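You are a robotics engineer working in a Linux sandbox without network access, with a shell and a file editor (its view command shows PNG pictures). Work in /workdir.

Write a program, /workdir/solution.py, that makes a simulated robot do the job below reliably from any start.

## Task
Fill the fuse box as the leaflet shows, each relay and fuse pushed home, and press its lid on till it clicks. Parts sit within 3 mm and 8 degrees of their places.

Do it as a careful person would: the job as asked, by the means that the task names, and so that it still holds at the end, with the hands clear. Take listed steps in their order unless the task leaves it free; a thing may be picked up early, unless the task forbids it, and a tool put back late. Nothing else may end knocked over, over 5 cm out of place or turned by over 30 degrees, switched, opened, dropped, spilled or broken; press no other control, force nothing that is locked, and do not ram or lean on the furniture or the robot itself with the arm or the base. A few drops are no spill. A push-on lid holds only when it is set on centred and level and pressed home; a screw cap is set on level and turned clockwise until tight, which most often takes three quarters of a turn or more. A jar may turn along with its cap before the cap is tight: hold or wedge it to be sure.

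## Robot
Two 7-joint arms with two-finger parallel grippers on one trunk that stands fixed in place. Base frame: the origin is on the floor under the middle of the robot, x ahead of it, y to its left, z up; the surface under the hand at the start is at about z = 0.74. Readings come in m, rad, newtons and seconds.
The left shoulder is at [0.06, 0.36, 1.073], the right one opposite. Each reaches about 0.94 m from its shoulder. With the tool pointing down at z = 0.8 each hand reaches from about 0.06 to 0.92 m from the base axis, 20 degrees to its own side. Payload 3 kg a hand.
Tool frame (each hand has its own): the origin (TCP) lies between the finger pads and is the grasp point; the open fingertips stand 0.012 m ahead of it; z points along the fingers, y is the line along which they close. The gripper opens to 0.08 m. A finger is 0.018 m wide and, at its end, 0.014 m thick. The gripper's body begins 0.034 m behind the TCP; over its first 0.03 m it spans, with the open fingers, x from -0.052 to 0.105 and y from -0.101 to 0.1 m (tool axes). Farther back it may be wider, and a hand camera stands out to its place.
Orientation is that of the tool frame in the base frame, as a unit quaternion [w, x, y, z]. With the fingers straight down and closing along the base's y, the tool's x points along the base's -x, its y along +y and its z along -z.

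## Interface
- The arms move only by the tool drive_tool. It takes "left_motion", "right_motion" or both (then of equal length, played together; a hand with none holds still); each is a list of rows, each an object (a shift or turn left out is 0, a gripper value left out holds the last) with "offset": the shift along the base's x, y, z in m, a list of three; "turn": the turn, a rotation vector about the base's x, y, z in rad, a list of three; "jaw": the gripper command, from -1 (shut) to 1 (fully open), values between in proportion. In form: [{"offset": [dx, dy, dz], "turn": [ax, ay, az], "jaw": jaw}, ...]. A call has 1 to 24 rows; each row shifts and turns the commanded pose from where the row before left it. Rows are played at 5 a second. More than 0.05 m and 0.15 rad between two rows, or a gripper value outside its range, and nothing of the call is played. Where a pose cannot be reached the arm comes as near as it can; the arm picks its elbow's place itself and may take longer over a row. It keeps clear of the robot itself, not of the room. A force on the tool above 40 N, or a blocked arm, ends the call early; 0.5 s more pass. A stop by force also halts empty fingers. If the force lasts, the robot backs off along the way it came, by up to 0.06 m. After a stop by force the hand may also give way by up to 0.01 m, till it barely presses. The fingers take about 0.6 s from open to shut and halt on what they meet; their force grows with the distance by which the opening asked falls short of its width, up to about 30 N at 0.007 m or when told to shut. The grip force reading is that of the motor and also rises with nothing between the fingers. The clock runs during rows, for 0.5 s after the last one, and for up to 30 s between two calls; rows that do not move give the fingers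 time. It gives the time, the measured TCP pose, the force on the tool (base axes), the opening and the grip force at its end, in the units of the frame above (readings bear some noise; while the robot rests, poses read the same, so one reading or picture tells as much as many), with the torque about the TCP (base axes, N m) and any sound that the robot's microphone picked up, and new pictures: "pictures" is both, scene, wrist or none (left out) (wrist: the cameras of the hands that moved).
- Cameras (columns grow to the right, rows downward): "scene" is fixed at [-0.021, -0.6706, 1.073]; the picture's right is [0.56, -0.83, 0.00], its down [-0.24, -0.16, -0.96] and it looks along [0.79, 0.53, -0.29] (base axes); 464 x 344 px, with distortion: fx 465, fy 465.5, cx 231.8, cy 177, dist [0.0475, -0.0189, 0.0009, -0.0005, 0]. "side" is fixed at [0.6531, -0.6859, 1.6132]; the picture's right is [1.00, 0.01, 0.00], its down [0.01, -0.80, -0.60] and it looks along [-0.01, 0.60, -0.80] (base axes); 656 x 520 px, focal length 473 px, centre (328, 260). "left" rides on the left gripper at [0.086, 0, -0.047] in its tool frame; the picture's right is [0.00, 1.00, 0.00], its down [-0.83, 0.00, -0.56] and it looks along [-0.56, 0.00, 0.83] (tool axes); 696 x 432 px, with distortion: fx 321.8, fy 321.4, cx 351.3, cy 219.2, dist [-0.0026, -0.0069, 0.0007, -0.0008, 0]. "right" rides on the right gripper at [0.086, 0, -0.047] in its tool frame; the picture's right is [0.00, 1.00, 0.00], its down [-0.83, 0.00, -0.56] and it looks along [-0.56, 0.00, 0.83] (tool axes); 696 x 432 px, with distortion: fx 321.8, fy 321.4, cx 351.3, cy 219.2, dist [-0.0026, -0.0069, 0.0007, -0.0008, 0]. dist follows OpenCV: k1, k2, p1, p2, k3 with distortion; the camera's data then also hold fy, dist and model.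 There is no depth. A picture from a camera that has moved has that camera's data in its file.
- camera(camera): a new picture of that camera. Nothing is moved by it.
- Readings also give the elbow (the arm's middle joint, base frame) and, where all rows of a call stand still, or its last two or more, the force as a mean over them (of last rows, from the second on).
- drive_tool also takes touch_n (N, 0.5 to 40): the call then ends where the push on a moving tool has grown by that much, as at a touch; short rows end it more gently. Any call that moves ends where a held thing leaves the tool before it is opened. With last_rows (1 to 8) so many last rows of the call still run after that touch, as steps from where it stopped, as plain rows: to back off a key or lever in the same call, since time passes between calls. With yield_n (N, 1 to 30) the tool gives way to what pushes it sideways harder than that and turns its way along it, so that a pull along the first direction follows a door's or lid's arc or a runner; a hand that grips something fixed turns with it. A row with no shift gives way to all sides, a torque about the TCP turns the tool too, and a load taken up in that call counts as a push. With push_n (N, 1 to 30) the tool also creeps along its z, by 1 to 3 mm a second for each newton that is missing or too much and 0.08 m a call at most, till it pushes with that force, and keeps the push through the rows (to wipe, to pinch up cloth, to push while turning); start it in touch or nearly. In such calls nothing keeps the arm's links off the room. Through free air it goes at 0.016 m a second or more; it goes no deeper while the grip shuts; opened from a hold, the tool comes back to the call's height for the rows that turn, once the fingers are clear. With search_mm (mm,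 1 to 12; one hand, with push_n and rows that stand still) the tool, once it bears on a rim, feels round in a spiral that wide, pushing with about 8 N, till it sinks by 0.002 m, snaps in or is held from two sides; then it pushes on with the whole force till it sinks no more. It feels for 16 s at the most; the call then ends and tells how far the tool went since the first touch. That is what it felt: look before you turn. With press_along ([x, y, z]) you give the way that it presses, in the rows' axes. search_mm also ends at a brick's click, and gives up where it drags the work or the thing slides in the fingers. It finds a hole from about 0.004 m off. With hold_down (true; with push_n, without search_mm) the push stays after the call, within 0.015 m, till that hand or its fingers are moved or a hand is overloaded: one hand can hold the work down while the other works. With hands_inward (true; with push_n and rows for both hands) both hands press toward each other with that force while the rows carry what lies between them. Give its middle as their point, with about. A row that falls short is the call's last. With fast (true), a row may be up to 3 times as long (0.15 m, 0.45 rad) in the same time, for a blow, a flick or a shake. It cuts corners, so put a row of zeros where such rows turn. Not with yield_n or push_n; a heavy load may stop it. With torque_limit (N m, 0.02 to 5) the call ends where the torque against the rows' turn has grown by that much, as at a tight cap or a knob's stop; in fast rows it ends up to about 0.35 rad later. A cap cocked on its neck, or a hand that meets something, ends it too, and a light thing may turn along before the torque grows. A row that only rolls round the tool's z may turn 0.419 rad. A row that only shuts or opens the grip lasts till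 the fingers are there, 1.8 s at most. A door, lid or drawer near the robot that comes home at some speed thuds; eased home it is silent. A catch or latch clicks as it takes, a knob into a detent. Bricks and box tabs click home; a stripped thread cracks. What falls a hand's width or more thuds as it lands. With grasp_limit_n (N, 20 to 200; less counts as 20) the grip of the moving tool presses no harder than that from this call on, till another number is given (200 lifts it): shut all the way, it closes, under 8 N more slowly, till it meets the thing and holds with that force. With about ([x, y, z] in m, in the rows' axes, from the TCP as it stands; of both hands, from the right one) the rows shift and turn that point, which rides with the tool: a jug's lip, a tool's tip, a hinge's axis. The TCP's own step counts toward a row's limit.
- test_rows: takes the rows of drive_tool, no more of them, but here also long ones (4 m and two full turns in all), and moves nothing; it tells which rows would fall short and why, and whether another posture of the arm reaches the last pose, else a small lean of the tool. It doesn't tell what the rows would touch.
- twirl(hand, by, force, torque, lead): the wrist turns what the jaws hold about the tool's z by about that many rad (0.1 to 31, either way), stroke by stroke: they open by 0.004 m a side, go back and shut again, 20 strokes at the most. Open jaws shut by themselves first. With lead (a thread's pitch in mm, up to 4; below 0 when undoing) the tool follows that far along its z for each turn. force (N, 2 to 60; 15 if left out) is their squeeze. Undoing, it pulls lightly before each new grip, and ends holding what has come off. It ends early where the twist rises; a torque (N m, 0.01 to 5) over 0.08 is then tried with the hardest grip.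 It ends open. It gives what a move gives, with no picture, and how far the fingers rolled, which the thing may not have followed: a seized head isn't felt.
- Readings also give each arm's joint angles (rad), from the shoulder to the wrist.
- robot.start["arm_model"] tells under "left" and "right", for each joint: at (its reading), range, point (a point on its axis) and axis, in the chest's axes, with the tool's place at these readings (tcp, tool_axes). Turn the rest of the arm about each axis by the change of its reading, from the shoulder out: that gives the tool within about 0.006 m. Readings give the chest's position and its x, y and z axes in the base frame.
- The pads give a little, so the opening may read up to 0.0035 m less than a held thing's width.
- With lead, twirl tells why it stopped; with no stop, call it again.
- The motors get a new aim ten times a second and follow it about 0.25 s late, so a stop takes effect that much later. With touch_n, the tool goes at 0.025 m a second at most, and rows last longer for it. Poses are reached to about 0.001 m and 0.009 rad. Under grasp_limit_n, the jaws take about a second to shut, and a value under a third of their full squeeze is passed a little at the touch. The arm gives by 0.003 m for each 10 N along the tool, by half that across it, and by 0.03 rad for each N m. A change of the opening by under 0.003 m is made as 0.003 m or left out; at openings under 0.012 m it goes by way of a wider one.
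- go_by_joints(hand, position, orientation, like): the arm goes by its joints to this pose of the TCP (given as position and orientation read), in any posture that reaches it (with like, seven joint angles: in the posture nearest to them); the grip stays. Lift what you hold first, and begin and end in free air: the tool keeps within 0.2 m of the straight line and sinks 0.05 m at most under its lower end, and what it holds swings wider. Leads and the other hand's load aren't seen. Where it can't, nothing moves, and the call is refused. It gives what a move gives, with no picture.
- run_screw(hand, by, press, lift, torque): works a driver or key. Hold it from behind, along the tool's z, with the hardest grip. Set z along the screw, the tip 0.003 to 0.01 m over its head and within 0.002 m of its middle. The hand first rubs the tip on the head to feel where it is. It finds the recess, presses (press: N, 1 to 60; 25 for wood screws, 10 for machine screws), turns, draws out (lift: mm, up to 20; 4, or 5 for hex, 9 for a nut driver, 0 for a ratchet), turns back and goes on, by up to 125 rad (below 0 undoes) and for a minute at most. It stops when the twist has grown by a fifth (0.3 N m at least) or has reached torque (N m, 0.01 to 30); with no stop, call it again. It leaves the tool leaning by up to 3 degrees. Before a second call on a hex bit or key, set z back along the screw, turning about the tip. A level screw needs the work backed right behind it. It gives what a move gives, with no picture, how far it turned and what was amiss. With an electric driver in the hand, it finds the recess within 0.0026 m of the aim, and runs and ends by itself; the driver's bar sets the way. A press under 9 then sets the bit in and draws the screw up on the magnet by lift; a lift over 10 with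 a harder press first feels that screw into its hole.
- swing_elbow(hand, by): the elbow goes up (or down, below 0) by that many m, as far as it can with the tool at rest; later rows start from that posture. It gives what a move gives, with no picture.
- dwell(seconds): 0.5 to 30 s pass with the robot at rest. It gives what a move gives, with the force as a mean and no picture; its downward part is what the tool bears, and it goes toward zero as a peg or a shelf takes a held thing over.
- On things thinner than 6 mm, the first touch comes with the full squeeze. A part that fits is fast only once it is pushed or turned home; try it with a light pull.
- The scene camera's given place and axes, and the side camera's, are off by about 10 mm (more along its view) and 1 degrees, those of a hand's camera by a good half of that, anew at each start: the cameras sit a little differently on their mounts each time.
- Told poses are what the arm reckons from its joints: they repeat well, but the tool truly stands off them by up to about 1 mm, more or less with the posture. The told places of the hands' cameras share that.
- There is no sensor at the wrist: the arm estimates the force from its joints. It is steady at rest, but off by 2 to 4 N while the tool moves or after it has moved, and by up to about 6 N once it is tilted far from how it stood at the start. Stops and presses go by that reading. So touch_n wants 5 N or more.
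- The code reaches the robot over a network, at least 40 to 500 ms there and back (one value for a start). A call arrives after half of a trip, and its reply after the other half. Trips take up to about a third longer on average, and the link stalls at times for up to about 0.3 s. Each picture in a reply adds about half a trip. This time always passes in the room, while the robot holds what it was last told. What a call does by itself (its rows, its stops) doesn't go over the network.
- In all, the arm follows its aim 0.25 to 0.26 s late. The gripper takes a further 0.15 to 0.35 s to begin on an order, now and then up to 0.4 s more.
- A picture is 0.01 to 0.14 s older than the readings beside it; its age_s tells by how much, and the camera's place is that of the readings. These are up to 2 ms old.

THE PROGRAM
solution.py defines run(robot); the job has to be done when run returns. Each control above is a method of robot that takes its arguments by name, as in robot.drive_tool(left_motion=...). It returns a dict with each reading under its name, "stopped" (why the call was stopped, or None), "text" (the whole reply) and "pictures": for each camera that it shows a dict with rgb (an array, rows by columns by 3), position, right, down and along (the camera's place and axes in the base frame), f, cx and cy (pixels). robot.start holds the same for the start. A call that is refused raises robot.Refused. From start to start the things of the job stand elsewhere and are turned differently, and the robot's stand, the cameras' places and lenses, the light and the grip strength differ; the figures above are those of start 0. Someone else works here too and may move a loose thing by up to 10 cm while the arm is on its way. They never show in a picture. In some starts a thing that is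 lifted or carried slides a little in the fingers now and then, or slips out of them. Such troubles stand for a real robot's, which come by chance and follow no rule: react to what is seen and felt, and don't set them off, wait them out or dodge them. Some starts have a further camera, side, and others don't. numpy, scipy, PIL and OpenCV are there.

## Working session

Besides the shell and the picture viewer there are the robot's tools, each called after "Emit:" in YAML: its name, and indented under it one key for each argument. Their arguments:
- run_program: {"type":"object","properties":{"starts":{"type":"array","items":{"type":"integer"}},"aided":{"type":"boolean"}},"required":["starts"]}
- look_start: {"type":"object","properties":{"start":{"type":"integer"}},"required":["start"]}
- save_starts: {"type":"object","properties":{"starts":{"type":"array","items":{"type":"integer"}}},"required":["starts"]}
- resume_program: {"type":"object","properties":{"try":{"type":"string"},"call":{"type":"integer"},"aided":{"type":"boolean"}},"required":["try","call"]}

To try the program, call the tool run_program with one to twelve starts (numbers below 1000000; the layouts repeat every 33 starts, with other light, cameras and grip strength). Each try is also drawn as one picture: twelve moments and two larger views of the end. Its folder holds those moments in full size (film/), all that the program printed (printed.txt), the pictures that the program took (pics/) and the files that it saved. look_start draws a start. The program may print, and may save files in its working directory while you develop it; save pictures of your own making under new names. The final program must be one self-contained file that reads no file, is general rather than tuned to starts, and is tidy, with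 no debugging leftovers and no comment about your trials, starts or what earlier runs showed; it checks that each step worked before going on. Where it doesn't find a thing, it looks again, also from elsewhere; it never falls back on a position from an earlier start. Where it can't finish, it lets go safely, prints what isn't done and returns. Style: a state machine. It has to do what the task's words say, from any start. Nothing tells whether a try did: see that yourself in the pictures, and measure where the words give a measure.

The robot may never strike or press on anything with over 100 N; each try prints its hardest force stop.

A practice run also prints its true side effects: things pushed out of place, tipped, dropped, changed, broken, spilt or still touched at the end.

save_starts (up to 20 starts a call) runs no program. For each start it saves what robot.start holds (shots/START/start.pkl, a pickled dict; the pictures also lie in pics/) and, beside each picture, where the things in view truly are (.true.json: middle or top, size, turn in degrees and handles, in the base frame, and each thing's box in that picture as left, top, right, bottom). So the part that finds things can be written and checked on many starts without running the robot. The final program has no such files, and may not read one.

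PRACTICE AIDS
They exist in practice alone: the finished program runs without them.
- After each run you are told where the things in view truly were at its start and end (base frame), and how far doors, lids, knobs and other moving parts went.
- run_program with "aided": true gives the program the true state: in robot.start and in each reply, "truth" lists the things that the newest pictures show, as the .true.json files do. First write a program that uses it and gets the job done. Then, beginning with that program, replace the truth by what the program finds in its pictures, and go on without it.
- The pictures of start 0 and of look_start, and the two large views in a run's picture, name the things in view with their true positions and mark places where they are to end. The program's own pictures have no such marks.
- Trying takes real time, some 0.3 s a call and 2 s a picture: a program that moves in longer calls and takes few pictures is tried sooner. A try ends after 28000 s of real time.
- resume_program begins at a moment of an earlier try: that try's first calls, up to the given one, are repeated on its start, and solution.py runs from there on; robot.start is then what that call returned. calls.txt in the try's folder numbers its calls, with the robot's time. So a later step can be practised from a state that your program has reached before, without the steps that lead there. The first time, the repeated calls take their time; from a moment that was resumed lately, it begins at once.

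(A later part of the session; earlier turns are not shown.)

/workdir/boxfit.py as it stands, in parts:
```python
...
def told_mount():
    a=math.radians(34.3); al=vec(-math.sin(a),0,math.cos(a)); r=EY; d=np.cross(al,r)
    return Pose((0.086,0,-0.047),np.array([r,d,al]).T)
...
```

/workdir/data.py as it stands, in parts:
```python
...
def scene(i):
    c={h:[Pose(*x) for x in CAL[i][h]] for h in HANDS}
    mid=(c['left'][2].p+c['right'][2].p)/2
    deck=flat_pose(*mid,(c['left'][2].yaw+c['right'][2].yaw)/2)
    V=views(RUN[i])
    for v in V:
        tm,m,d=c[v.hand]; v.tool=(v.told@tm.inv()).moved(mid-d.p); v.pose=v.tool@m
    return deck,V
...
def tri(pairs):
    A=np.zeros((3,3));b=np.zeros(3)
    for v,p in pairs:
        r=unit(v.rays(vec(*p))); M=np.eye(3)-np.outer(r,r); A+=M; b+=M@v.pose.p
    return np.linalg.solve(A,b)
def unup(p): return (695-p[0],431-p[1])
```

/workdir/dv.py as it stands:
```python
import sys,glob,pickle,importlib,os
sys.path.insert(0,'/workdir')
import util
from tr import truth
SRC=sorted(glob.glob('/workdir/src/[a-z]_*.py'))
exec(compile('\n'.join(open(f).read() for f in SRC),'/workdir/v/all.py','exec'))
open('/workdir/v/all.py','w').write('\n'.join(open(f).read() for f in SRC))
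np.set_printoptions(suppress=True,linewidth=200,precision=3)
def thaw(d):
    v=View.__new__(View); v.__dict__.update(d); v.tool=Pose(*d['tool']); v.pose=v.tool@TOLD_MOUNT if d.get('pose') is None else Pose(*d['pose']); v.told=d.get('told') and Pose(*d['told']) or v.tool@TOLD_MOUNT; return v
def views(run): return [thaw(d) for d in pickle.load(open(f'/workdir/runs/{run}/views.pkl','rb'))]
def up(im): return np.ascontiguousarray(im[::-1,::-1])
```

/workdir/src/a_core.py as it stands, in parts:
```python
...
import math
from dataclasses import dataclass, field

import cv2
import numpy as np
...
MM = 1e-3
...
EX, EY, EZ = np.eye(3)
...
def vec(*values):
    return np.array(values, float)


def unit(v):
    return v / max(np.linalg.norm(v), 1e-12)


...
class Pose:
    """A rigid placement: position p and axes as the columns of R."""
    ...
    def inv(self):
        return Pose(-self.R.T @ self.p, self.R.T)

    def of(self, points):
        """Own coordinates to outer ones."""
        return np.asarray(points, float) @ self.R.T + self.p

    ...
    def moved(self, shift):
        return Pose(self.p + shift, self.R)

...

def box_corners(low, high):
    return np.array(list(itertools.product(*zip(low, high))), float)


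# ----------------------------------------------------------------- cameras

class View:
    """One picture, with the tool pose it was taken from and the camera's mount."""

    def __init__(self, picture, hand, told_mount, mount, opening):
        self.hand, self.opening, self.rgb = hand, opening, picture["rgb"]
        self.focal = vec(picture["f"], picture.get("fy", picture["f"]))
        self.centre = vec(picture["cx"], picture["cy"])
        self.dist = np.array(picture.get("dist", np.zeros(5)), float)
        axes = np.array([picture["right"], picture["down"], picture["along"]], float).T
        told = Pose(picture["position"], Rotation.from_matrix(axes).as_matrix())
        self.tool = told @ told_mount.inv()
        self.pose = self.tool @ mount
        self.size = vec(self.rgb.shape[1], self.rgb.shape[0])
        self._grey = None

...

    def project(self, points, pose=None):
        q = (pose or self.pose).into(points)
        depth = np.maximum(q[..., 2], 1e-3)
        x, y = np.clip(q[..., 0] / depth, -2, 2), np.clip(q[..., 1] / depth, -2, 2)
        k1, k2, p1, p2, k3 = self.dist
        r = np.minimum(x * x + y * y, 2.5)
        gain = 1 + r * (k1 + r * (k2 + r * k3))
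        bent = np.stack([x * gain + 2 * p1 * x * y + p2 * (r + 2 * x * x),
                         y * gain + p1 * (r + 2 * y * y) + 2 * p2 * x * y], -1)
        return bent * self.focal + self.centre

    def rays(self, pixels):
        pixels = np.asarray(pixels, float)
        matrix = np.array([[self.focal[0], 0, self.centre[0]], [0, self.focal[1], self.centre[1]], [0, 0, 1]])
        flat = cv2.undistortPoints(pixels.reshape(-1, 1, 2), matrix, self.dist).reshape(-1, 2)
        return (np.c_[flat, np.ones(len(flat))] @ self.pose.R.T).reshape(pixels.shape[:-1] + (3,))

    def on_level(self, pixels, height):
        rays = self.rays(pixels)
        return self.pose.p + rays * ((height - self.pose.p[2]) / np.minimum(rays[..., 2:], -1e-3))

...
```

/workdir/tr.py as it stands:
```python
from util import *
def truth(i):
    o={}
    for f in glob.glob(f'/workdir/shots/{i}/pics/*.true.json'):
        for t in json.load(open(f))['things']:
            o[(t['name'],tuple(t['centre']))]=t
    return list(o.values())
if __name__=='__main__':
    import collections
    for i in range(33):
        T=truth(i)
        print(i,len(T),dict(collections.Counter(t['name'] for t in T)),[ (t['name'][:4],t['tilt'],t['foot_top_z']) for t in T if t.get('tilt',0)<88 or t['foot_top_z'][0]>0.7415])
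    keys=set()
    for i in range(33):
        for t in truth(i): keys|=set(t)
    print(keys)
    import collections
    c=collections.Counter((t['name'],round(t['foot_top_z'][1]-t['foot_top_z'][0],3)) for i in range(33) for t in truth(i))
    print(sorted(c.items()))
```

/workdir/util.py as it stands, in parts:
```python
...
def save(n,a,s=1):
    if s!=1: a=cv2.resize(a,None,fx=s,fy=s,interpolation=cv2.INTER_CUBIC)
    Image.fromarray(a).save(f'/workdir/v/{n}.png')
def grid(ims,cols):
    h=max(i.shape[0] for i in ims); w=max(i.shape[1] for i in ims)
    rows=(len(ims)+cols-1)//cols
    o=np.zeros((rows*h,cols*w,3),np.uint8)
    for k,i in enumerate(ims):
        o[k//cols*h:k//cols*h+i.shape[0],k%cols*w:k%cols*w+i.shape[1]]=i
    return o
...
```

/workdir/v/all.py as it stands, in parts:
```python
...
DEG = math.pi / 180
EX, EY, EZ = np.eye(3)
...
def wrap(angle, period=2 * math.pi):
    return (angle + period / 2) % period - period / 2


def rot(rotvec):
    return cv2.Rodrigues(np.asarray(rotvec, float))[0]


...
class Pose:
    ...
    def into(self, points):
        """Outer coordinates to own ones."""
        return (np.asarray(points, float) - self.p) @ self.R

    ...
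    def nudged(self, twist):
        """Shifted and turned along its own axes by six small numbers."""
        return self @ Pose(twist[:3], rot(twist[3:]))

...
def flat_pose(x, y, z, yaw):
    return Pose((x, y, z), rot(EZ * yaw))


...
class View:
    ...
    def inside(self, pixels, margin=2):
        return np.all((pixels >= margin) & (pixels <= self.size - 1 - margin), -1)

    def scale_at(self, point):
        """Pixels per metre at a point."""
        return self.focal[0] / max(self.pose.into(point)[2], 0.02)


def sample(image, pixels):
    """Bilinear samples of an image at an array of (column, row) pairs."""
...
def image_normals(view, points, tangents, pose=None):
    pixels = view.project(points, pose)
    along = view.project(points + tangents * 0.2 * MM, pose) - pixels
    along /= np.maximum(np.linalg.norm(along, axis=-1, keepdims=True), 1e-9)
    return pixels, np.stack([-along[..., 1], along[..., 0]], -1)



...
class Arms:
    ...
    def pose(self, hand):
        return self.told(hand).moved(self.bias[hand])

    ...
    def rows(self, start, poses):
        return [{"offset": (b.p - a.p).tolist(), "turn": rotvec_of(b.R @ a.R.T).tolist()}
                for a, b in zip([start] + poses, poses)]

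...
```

View /workdir/v/a.png

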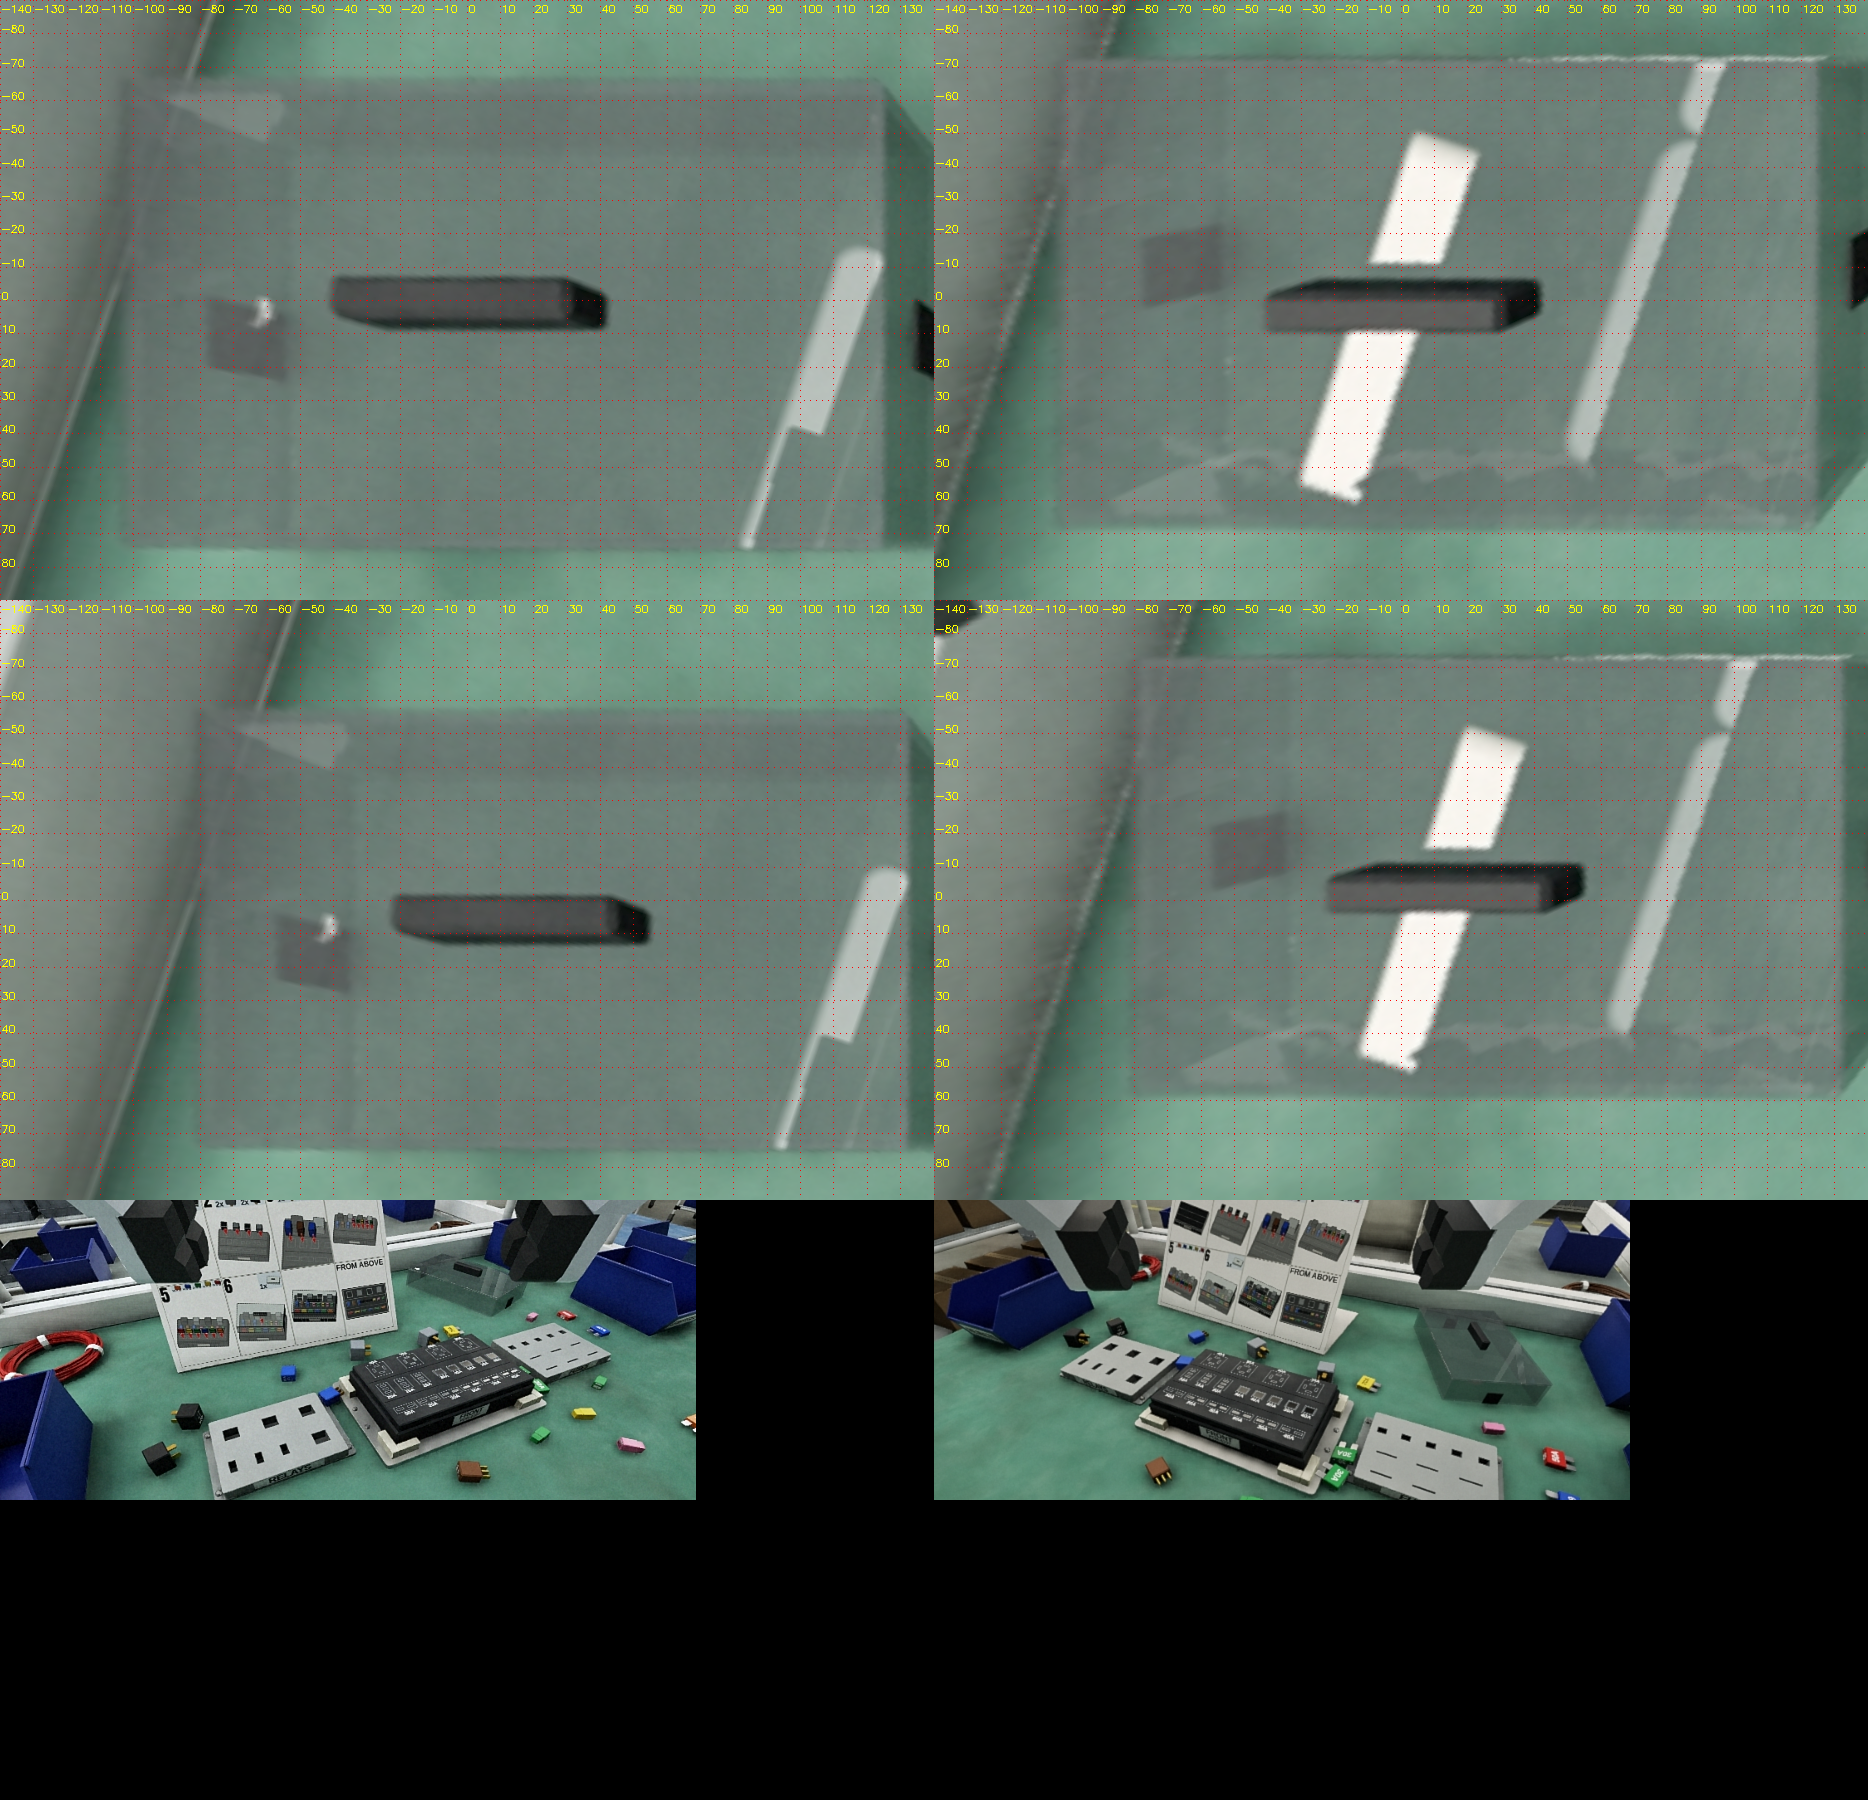

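```bash
cd /workdir && python - <<'E'
from data import *
deck,V=scene(0); W=[v for v in V if v.tag=='first']
a=W[0].on_level(vec(*unup((178,171))),.74); b=W[0].on_level(vec(*unup((397,129))),.74); print(a,b,np.linalg.norm(a-b))
a=W[1].on_level(vec(*unup((1158-934,105))),.74); b=W[1].on_level(vec(*unup((1323-934,153))),.74); print(a,b,np.linalg.norm(a-b))
print(tri([(W[0],unup((178,171))),(W[1],unup((224,105)))]),tri([(W[0],unup((397,129))),(W[1],unup((389,153)))]))
print('foot back',W[1].on_level(vec(*unup((1358-934,114))),.74))
# lean from the right edge seen in view 0: plane through the edge and camera, intersect vertical plane normal to the foot line
u=unit(a-b); 
for v,p,o in ((W[0],(384,3),b),(W[1],(1172-934,3),a),(W[1],(1369-934,3),b)):
    r=v.rays(vec(*unup(p))); t=((o-v.pose.p)@u)/(r@u); q=v.pose.p+r*t-o; print(q,math.degrees(math.atan2(np.hypot(q[0],q[1]),q[2])))
s=util.start(0)['pictures']; sv=View(s['side'],'s',Pose(),Pose(),0)
for p in ((487,83),(530,165)):
    r=sv.rays(vec(*p)); n=np.cross(u,np.cross(u,EZ)*math.sin(.35)+EZ*math.cos(.35)); t=((b-sv.pose.p)@n)/(r@n); print(sv.pose.p+r*t)
L=[v for v in V if v.tag=='lid']
f=lambda p,ox:unup(((p[0]-ox)/1.4+170,p[1]/1.4+20))
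print('rail foot',L[0].on_level(vec(*f((350,96),0)),.74)-deck.p)
r=L[0].rays(vec(*f((350,45),0))); x=L[0].on_level(vec(*f((350,96),0)),.74)[0]; print(L[0].pose.p+r*(x-L[0].pose.p[0])/r[0])
E
python - <<'E'
s=open('/workdir/src/a_core.py').read()
a=s.index('def box_corners'); b=s.index('# ----------------------------------------------------------------- cameras')
s=s[:a]+'''def ramp(value, zero, one):
    return np.clip((value - zero) / (one - zero), 0, 1)


class Blocks:
    """A set of cuboids, each with its centre, axes and half sizes."""

    def __init__(self, centres, axes, halves):
        self.centres, self.axes, self.halves = centres, axes, halves

    @classmethod
    def from_mm(cls, *bounds):
        """Each is given as (x from, x to, y from, y to, z from, z to)."""
        ends = np.array(bounds, float).reshape(-1, 3, 2) * MM
        return cls(ends.mean(2), np.tile(np.eye(3), (len(ends), 1, 1)), np.abs(ends[..., 1] - ends[..., 0]) / 2)

    @classmethod
    def join(cls, sets):
        sets = [cls.from_mm(), *sets]
        return cls(*(np.concatenate([getattr(s, name) for s in sets]) for name in ("centres", "axes", "halves")))

    def __add__(self, other):
        return Blocks.join([self, other])

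    def __len__(self):
        return len(self.centres)

    def __getitem__(self, chosen):
        return Blocks(self.centres[chosen], self.axes[chosen], self.halves[chosen])

    def at(self, pose):
        return Blocks(pose.of(self.centres), pose.R @ self.axes, self.halves)

    def grown(self, margin):
        return Blocks(self.centres, self.axes, self.halves + margin)

    def corners(self):
        signs = np.array(list(itertools.product((-1, 1), repeat=3)))
        return (self.centres[:, None] + np.einsum("bij,bkj->bki", self.axes, signs * self.halves[:, None]))

    def distances(self, points):
        """From each point to each cuboid."""
        local = np.einsum("...bi,bij->...bj", np.asarray(points)[..., None, :] - self.centres, self.axes)
        return np.linalg.norm(np.maximum(np.abs(local) - self.halves, 0), axis=-1)

    def first_hit(self, eye, targets):
        """At what fraction of the way from the eye to each target a cuboid is met (inf: never)."""
        nearest = np.full(len(targets), np.inf)
        for centre, axes, half in zip(self.centres, self.axes, self.halves):
            start, ways = ((eye - centre) @ axes)[:, None], axes.T @ (targets - eye).T + 1e-12
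            one, two = (-half[:, None] - start) / ways, (half[:, None] - start) / ways
            enter, leave = np.minimum(one, two).max(0), np.maximum(one, two).min(0)
            nearest = np.where((enter < leave) & (enter > 0), np.minimum(nearest, enter), nearest)
        return nearest

    def gaps(self, other, beyond=0.03):
        """For each cuboid the gap to the nearest of the others; below zero where they overlap."""
        result = np.full(len(self), beyond)
        mine, theirs = np.nonzero(other.distances(self.centres) - np.linalg.norm(self.halves, axis=1)[:, None] < beyond)
        turn = np.einsum("nji,njk->nik", self.axes[mine], other.axes[theirs])
        shift = np.einsum("nji,nj->ni", self.axes[mine], other.centres[theirs] - self.centres[mine])
        own, foreign = np.broadcast_to(np.eye(3), turn.shape), turn.transpose(0, 2, 1)
        crossed = np.cross(own[:, :, None], foreign[:, None]).reshape(-1, 9, 3)
        ways = np.concatenate([own, foreign, crossed / np.maximum(np.linalg.norm(crossed, axis=2, keepdims=True), 0.01)], 1)
        apart = (np.abs(ways @ shift[..., None]) - np.abs(ways) @ self.halves[mine][..., None]
                 - np.abs(ways @ turn) @ other.halves[theirs][..., None])[..., 0]
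        np.minimum.at(result, mine, np.where(np.linalg.norm(ways, axis=2) > 0.99, apart, -1).max(1))
        return result


'''+s[b:]
a=s.index('    def __init__(self, picture, hand'); b=s.index('    def project(')
s=s[:a]+'''    def __init__(self, picture, hand, opening):
        self.hand, self.opening, self.rgb = hand, opening, picture["rgb"]
        self.focal = vec(picture["f"], picture.get("fy", picture["f"]))
        self.centre = vec(picture["cx"], picture["cy"])
        self.dist = np.array(picture.get("dist", np.zeros(5)), float)
        self.size = vec(self.rgb.shape[1], self.rgb.shape[0])
        axes = np.array([picture["right"], picture["down"], picture["along"]], float).T
        self.told = Pose(picture["position"], Rotation.from_matrix(axes).as_matrix())
        self.tool = self.pose = self.told

    def place(self, told_mount, mount, shift):
        self.tool = (self.told @ told_mount.inv()).moved(shift)
        self.pose = self.tool @ mount
        return self

    @cached_property
    def grey(self):
        return cv2.cvtColor(self.rgb, cv2.COLOR_RGB2GRAY).astype(np.float32)

    @cached_property
    def colour(self):
        """The picture with its cast and exposure taken out by means of the bench's green mat."""
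        pixels = self.rgb[::4, ::4].reshape(-1, 3).astype(float)
        red, green, blue = pixels.T
        mat = pixels[(green > red * 1.15) & (green > blue * 1.03) & (green > 50)]
        gain = MAT_COLOUR / np.median(mat, 0) if len(mat) > 500 else np.ones(3)
        return (self.rgb * gain).astype(np.float32)

'''+s[b:]
s=s.replace('''class View:
    """One picture, with the tool pose it was taken from and the camera's mount."""''','''MAT_COLOUR = vec(84, 128, 109)


class View:
    """One picture, with the poses of the camera and the tool that it was taken from."""''')
s=s.replace("from dataclasses import dataclass, field\n","from dataclasses import dataclass, field\nfrom functools import cached_property\n")
open('/workdir/src/a_core.py','w').write(s)
E
```

```text
[0.88  0.317 0.74 ] [ 0.84  -0.106  0.74 ] 0.42460782381382456
[0.875 0.319 0.74 ] [ 0.845 -0.1    0.74 ] 0.4197801183851077
[0.873 0.316 0.743] [ 0.836 -0.102  0.744]
foot back [ 1.027 -0.121  0.74 ]
[ 0.083 -0.006  0.207] 21.9788271171382
[ 0.109 -0.008  0.187] 30.271268489148124
[ 0.147 -0.01   0.219] 33.9416276641451
[0.978 0.221 1.041]
[ 0.975 -0.093  1.092]
rail foot [ 0.472 -0.417 -0.051]
[ 1.107 -0.456  0.796]
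```

```bash
cd /workdir && cat > src/b_model.py <<'E'


# ------------------------------------------------- what the things look like

def shade(rgb):
    """Hue in degrees, saturation and brightness of balanced colours."""
    red, green, blue = rgb[..., 0], rgb[..., 1], rgb[..., 2]
    total = red + green + blue
    a, b = (red - green) / (total + 30), (red + green - 2 * blue) / (total + 30) / math.sqrt(3)
    return np.degrees(np.arctan2(b, a)), np.hypot(a, b), total / 3


# Hue, its tolerance, and the saturation and brightness from which on a colour counts.
HUES = {"blue": (-105, 25, 0.11, 0), "brown": (50, 16, 0.12, 0), "pink": (2, 28, 0.045, 0),
        "green": (161, 13, 0.15, 0), "yellow": (86, 14, 0.16, 60), "red": (32, 11, 0.2, 0),
        "orange": (56, 11, 0.25, 55), "brass": (78, 24, 0.11, 0), "mat": (183, 20, 0.1, 0)}


def likeness(colour, shades):
    """How much, from 0 to 1, pixels look like a named colour."""
    hue, saturation, light = shades
    if colour == "black":
        return ramp(light, 75, 45) * ramp(saturation, 0.1, 0.06)
    if colour == "grey":
        return ramp(light, 35, 55) * ramp(light, 215, 180) * ramp(saturation, 0.095, 0.055)
    if colour == "tin":
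        return ramp(light, 40, 70) * ramp(saturation, 0.1, 0.055)
    if colour == "smoke":
        return ramp(saturation, 0.115, 0.08)
    middle, tolerance, least, lit = HUES[colour]
    like = ramp(np.abs(wrap(hue - middle, 360)), 1.5 * tolerance, 0.6 * tolerance)
    like = like * ramp(saturation, 0.7 * least, 1.3 * least) * ramp(light, 0.6 * lit - 1, 1.2 * lit)
    return like * ramp(light, 150, 115) * ramp(saturation, 0.5, 0.4) if colour == "brown" else like


class Shape:
    """Cuboids with points along their edges, for finding a thing in pictures."""

    def __init__(self, blocks, spacing=4 * MM, bevel=0.25 * MM):
        self.blocks, rows = blocks, []
        for index, (centre, half) in enumerate(zip(blocks.centres, blocks.halves)):
            for along in range(3):
                count = int(np.clip(round(2 * half[along] / spacing), 0, 12))
                for one, two, k in itertools.product((-1, 1), (-1, 1), range(count)):
                    tangent, first, second = np.roll(np.eye(3), -along, 0) * vec(1, one, two)[:, None]
                    point = centre + (half - bevel) * (first + second + tangent * 0.9 * ((2 * k + 1) / count - 1))
                    rows.append((point, tangent, first, second, index, 2 * half[along] / count))
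        self.points, self.tangents, self.first, self.second, self.owner, self.lengths = map(np.array, zip(*rows))


@dataclass(frozen=True)
class Kind:
    """A kind of part. Its frame lies where housing and contacts meet, z points to
    its head, and x runs from the front of the box to the back once it is seated."""
    name: str
    body: tuple        # size of the housing in mm
    contacts: tuple    # (x, y, size x, size y) of each blade or plug in mm
    contact_mm: float
    metal: str         # colour of the contacts; empty for a plug of the housing's colour
    outline: tuple     # size of the white outline round its socket in mm
    giver_mm: float    # place along z of the fingers that pick it up
    taker_mm: float    # place along z of the fingers that take it over

    @cached_property
    def size(self):
        return vec(*self.body) * MM

    @cached_property
    def middle(self):
        return EZ * self.size[2] / 2

    @cached_property
    def shape(self):
        x, y, z = self.body
        return Shape(Blocks.from_mm((-x / 2, x / 2, -y / 2, y / 2, 0, z), *(
            (u - du / 2, u + du / 2, v - dv / 2, v + dv / 2, -self.contact_mm, 0) for u, v, du, dv in self.contacts)))

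    @cached_property
    def bulk(self):
        """The housing, and one cuboid round all the contacts."""
        corners = self.shape.blocks[1:].corners().reshape(-1, 3) / MM
        return self.shape.blocks[:1] + Blocks.from_mm(np.c_[corners.min(0), corners.max(0)].ravel())

    def lying(self, up):
        """Its pose on a level surface round the origin, head toward x, with its x (0) or y (1) up."""
        axes = np.array([EZ, -EY, EX] if up == 0 else [EY, EZ, EX]).T
        return Pose(vec(-self.size[2], 0, self.size[up]) / 2, axes)


SQUARE = Kind("square relay", (28, 28, 25),
              ((8.6, 0, 1.4, 6.3), (-8.6, 0, 1.4, 6.3), (0, 8.6, 6.3, 1.4), (0, -8.6, 6.3, 1.4)),
              12, "brass", (30.1, 30.1), 3.0, 24.0)
NARROW = Kind("narrow relay", (23, 15.5, 25), ((7, 0, 1.4, 6.3), (0, 0, 1.4, 6.3), (-7, 0, 1.4, 6.3)),
              12, "brass", (25.1, 17.6), 0.5, 25.5)
CARTRIDGE = Kind("cartridge fuse", (12, 14, 19), ((0, 0, 9.6, 11.6),), 8, "", (11.5, 13.5), -2.5, 21.5)
MAXI = Kind("maxi fuse", (9, 29, 21.5), ((0, 8, 1.2, 8), (0, -8, 1.2, 8)),
            12.5, "tin", (11.1, 31.1), 0.5, 21.5)


@dataclass(frozen=True)
class Socket:
    kind: Kind
    colour: str
    x_mm: float
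    y_mm: float

    @property
    def place(self):
        return Pose((self.x_mm * MM, self.y_mm * MM, 0))

    def __str__(self):
        return f"{self.colour} {self.kind.name} (socket at {self.x_mm:g}, {self.y_mm:g} mm)"


# Steps 2 to 5 of the leaflet, each from left to right, in the frame of the box's deck.
LEAFLET_STEPS = (
    [Socket(SQUARE, c, 44, y) for c, y in zip(("black", "grey", "black", "grey"), (81, 27, -27, -81))],
    [Socket(NARROW, c, 0, y) for c, y in zip(("blue", "brown", "blue"), (95, 66, 37))],
    [Socket(CARTRIDGE, c, 0, y)
     for c, y in zip(("pink", "green", "yellow", "pink", "green"), (4, -21, -46, -71, -96))],
    [Socket(MAXI, c, -44, y)
     for c, y in zip(("red", "yellow", "green", "blue", "green", "orange"), (90, 54, 18, -18, -54, -90))],
)
SOCKETS = [socket for step in LEAFLET_STEPS for socket in step]
DECK_HEIGHT = 50 * MM


def both_sides(*bounds):
    return Blocks.from_mm(*bounds, *((x0, x1, -y1, -y0, z0, z1) for x0, x1, y0, y1, z0, z1 in bounds))


# The bench, in a frame that lies on the mat under the middle of the box.
BOX = Blocks.from_mm((-73, 73, -118, 118, 6, 38), (-68, 68, -113, 113, 38, 50))
PLATES = Blocks.from_mm((-91, 91, -153, 153, 0, 6)) + both_sides((-52, 72, 162, 347, 0, 3))
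HOLDERS = both_sides((-52, 72, 174, 335, 0, 19))
CORNERS = both_sides((46, 85, 118, 130, 0, 20), (-85, -46, 118, 130, 0, 20),
                     (73, 85, 90, 130, 0, 20), (-85, -73, 90, 130, 0, 20))
BOLTS = both_sides(*((x - 4, x + 4, y - 4, y + 4, 0, z) for x, y, z in
                     ((20, 143, 10), (-20, 143, 10), (60, 168, 7), (-41, 168, 7), (60, 341, 7), (-41, 341, 7))))
BINS = Blocks.from_mm((-32, 165, 486, 640, 0, 110), (-32, 440, -650, -490, 0, 110), (468, 560, -800, 800, 0, 90))
MAT = Blocks.from_mm((-350, 470, -680, 680, -40, 0))

# The leaflet from the middle of its lower edge, and the lid from the middle of its rim.
LEAFLET = (Blocks.from_mm((0, 20, -212, 212, 0, 310)).at(Pose(R=rot(EY * 21 * DEG)))
           + Blocks.from_mm((0, 190, -212, 212, 0, 4), (70, 120, -100, 100, 0, 150)))
LID = Shape(Blocks.from_mm((-73, 73, -118, 118, 0, 41), (-5, 5, -35, 35, 41, 57)), 8 * MM)

# The camera as the data sheet places it in the tool frame.
TOLD_MOUNT = Pose((0.086, 0, -0.047), rot(-EY * 34.3 * DEG) @ rot(EZ * 90 * DEG))
TIP = 12 * MM
PALM = Blocks.from_mm((-18, 18, -102, 102, -60, -35), (-30, 30, -104, 104, -110, -60), (-53, -28, -17, 17, -90, -46),
                      (20, 80, -12, 12, -100, -55), (73, 113, -16, 16, -90, -43), (-50, 50, -50, 50, -270, -110))


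def fingers(inner, outer=None):
    """The room that the fingers take at one opening, or on their way between two."""
    near, far = inner / MM / 2, (outer or inner) / MM / 2
    return both_sides((-9, 9, near, far + 14.5, 3, 12), (-9.5, 9.5, near, far + 17.5, -7, 3),
                      (-10.5, 10.5, near + 5, far + 23, -17, -7), (-10.5, 10.5, near, far + 27, -35, -17))
E
cat > src/d_fit.py <<'E'


# ------------------------------------------------ fitting things to pictures

class Contour:
    """The edge points of a shape that show in one view, with their outward normals there."""

    def __init__(self, shape, colours, pose, view, screen):
        eye = pose.into(view.pose.p)
        facing = [((eye - shape.points) * normal).sum(1) > 0 for normal in (shape.first, shape.second)]
        shown = (facing[0] | facing[1]) & (shape.blocks.grown(-0.5 * MM).first_hit(eye, shape.points) > 1)
        points = pose.of(shape.points)
        pixels, normals = image_normals(view, points, shape.tangents @ pose.R.T)
        outward = view.project(pose.of(shape.points + (shape.first + shape.second) * MM)) - pixels
        normals *= np.sign((outward * normals).sum(1))[:, None]
        shown &= view.inside(pixels, 3) & (screen.first_hit(view.pose.p, points) > 0.985)
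        colours = np.array(colours)
        rim = facing[0] != facing[1]
        if len(colours) > 1 and colours[0] == colours[1]:
            aside = shape.points + (shape.first + shape.second) * MM
            rim &= np.isinf(shape.blocks.first_hit(eye, aside))
        sight = shape.points - eye
        slant = np.linalg.norm(np.cross(shape.tangents, sight), axis=1) / np.linalg.norm(sight, axis=1)
        self.view, self.scale = view, view.scale_at(pose.p)
        self.points, self.pixels, self.normals = points[shown], pixels[shown], normals[shown]
        self.rim, self.colours, self.main = rim[shown], colours[shape.owner[shown]], shape.owner[shown] == 0
        self.weights = (shape.lengths * slant * self.scale / 10)[shown] * np.where(self.main, 1, 0.6)

    def slopes(self):
        """Pixels that each point moves along its normal for each metre along x, y and z."""
        moved = self.view.project(self.points[:, None] + np.eye(3) * 0.1 * MM) - self.pixels[:, None]
        return (moved * self.normals[:, None]).sum(2) / (0.1 * MM)

    def responses(self, reach, blur):
        """Along each normal, every half pixel: how much the thing's colour ends there, and
        how much of an edge of any kind there is."""
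        steps = np.arange(-reach, reach + 0.25, 0.5)
        aside = self.normals[:, None, ::-1] * vec(1, -1) * 1.2
        line = self.pixels[:, None] + self.normals[:, None] * steps[:, None]
        rgb = sum(sample(self.view.colour, line + aside * k) for k in (-1, 0, 1)) / 3
        shades, like = shade(rgb), np.zeros(rgb.shape[:2])
        for colour in set(self.colours):
            chosen = self.colours == colour
            like[chosen] = likeness(colour, [value[chosen] for value in shades])
        gain = 2 * blur * math.sqrt(2 * math.pi)
        ending = -ndimage.gaussian_filter1d(like, 2 * blur, axis=1, order=1, mode="nearest") * gain
        change = np.linalg.norm(ndimage.gaussian_filter1d(rgb, 2 * blur, axis=1, order=1, mode="nearest"), axis=2) * gain
        return ending * self.rim[:, None], change / (change + 0.5 * shades[2] + 15)

    def merit(self, reach, blur):
        ending, change = self.responses(reach, blur)
        return (ending + change * np.where(self.rim, 0.9, 0.6)[:, None]) * self.weights[:, None]


def merit_at(table, offsets):
    """Sum of the contour points' merits for each row of offsets, in pixels."""
    last = table.shape[1] - 1
    place = np.clip(offsets * 2 + last / 2, 0, last - 1e-6)
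    whole = place.astype(int)
    flat, index = table.ravel(), whole + np.arange(len(table)) * table.shape[1]
    return (flat[index] + (flat[index + 1] - flat[index]) * (place - whole)).sum(-1)


def twisted(pose, frame, twist):
    """The pose after a shift and a turn along the axes of a frame, about that frame's origin."""
    return frame.nudged(twist) @ frame.inv() @ pose


def align(shape, colours, pose, sights, frame, spread):
    """The pose near a given one that best fits the edges in some (view, what may hide it) pairs.
    The spread tells how far it may be off along and about the frame's axes."""
    random, twist, spread = np.random.default_rng(0), np.zeros(6), np.asarray(spread, float)
    for narrowing in (1.0, 0.35, 0.12):
        contours = [Contour(shape, colours, twisted(pose, frame, twist), *sight) for sight in sights]
        contours = [contour for contour in contours if len(contour.points) > 3]
        if not contours:
            break
        slopes = np.vstack([contour.slopes() for contour in contours]) @ frame.R
        levers = frame.into(np.vstack([contour.points for contour in contours])) - twist[:3]
        jacobian = np.c_[slopes, np.cross(levers, slopes)] * spread
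        blur = float(np.clip(0.3 * narrowing * np.median(np.linalg.norm(jacobian, axis=1)), 0.9, 3))
        reach = math.ceil(min(3 * narrowing * np.linalg.norm(jacobian, axis=1).max() + 3 * blur, 45))
        table = np.vstack([contour.merit(reach, blur) for contour in contours])
        so_far, mean, root = twist / np.maximum(spread, 1e-9), np.zeros(6), np.eye(6) * narrowing
        for _ in range(9):
            trials = mean + random.standard_normal((240, 6)) @ root.T
            merit = merit_at(table, trials @ jacobian.T) - 0.25 * ((trials + so_far) ** 2).sum(1)
            best = trials[np.argsort(merit)[-30:]]
            root = np.linalg.cholesky((best - mean).T @ (best - mean) / len(best) + 1e-8 * np.eye(6))
            mean = best.mean(0)
        twist = twist + mean * spread
    return twisted(pose, frame, twist)


def agreement(shape, colours, pose, sights):
    """How well, from about 0 to 1, the pictures show the thing at a pose, and how many
    pixels of its outline that rests on."""
    total = weight = 0.0
    for sight in sights:
        contour = Contour(shape, colours, pose, *sight)
        if len(contour.points) > 3:
            ending, change = (values[:, 8:13].max(1) for values in contour.responses(5, 1.1))
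            total += (np.where(contour.rim, 0.7 * ending + 0.5 * change, 0.5 * change) * contour.weights).sum()
            weight += (np.where(contour.rim, 1, 0.35) * contour.weights).sum()
    return total / max(weight, 1e-6), 10 * weight


def sweep(shape, colours, lying, place, sights, radius, yaws):
    """For each yaw, the best pose of a thing that lies level within a radius of a place."""
    steps = np.linspace(-radius, radius, 2 * math.ceil(radius / (1.6 * MM)) + 1)
    shifts = np.array([(x, y, 0) for x in steps for y in steps if math.hypot(x, y) <= radius * 1.05])
    found = []
    for yaw in yaws:
        pose, merit, weight = flat_pose(*place, yaw) @ lying, np.zeros(len(shifts)), 1e-6
        for sight in sights:
            contour = Contour(shape, colours, pose, *sight)
            if len(contour.points) > 3:
                blur = max(contour.scale * 1.1 * MM, 1.0)
                table = contour.merit(math.ceil(contour.scale * radius * 1.3 + 2 * blur), blur)
                merit += merit_at(table, shifts @ contour.slopes().T)
                weight += (np.where(contour.rim, 1, 0.35) * contour.weights).sum()
        found.append((merit.max() / weight, pose.moved(shifts[merit.argmax()])))
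    return sorted(found, key=lambda item: -item[0])


def with_hand(view, screen):
    """A view and all that may hide something in it, the hand's own fingers included."""
    return view, screen + fingers(view.opening).grown(1.5 * MM).at(view.tool)


def clearest(views, screen, point, count):
    """The few views that show a point largest and from above, but from different sides."""
    rated = []
    for view in views:
        sight = with_hand(view, screen)
        around = point + vec(0, 0, 0, 1, 0, 0, -1, 0, 0, 0, 1, 0, 0, -1, 0).reshape(-1, 3) * 12 * MM
        shown = np.mean(view.inside(view.project(around), 4) & (view.pose.into(around)[:, 2] > 0.03)
                        & (sight[1].first_hit(view.pose.p, around) > 0.96))
        way = unit(view.pose.p - point)
        if shown > 0.5:
            rated.append([shown ** 2 * math.sqrt(max(way[2], 0.05)) / np.linalg.norm(view.pose.p - point), way, sight])
    chosen = []
    while rated and len(chosen) < count:
        rated.sort(key=lambda item: item[0])
        _, way, sight = rated.pop()
        chosen.append(sight)
        for item in rated:
            item[0] *= 0.4 + 0.6 * ramp(np.linalg.norm(item[1] - way), 0, 0.45)
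    return chosen


def vote(views, screen, grid, colours):
    """For each colour, how much the views agree that the points of a grid have it."""
    points = grid.reshape(-1, 3)
    totals, weights = {colour: np.zeros(len(points)) for colour in colours}, np.full(len(points), 0.3)
    for view in views:
        pixels = view.project(points)
        seen = np.flatnonzero(view.inside(pixels) & (view.pose.into(points)[:, 2] > 0.03))
        hit = with_hand(view, screen)[1].first_hit(view.pose.p, points[seen])
        seen, backed = seen[hit > 1], np.isfinite(hit[hit > 1])
        away = view.pose.p - points[seen]
        weight = 0.3 * away[:, 2] ** 2 / np.linalg.norm(away, axis=1) ** 4 / 3
        shades = shade(sample(view.colour, pixels[seen]))
        weights[seen] += weight
        for colour in colours:
            like = likeness(colour, shades)
            totals[colour][seen] += weight * (np.where(backed, 0.3 * like, like) if colour not in HUES else like)
    return {colour: (total / weights).reshape(grid.shape[:2]) for colour, total in totals.items()}


def level_grid(frame, xs, ys, height, step):
    x, y = np.meshgrid(np.arange(*xs, step), np.arange(*ys, step), indexing="ij")
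    return frame.of(np.stack([x, y, np.full_like(x, height)], -1))


def peaks(votes, grid, size, least, count):
    """The highest few places of a vote map, smoothed to a thing's size."""
    cells = size / np.linalg.norm(grid[1, 0] - grid[0, 0])
    smooth = ndimage.gaussian_filter(votes, cells / 3.5)
    tops = (smooth == ndimage.maximum_filter(smooth, 2 * int(cells * 0.6) + 1)) & (smooth > least)
    order = np.argsort(-smooth[tops])[:count]
    return list(grid[tops][order])
E
python - <<'E'
s=open('/workdir/dv.py').read()
s=s.replace("v.__dict__.update(d);","v.__dict__.update(d); v.__dict__.pop('_grey',0);")
open('/workdir/dv.py','w').write(s)
from data import *
import time
COL={'blue':(0,0,255),'brown':(140,80,30),'pink':(255,130,200),'green':(0,255,0),'yellow':(255,255,0),'red':(255,0,0),'orange':(255,140,0),'brass':(0,255,255),'black':(150,0,255),'grey':(255,255,255)}
ims=[]
for i in (0,15,20,28):
    deck,V=scene(i); bench=deck@Pose(-EZ*DECK_HEIGHT); V=[v for v in V if v.tag not in('start',)]
    t=time.time()
    G=level_grid(bench,(-.3,.28),(-.48,.48),.009,.002)
    W=vote(V,(BOX+HOLDERS+PLATES+BINS).at(bench),G,list(COL))
    print(time.time()-t)
    k=np.array([W[c] for c in COL]); im=(np.array(list(COL.values()))[k.argmax(0)]*k.max(0)[...,None]).astype(np.uint8)
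    ims.append(im[::-1,::-1])
util.save('a',util.grid(ims,2),2)
E
```

```text
0.6875777244567871
0.6663773059844971
0.6585798263549805
0.6921195983886719
```

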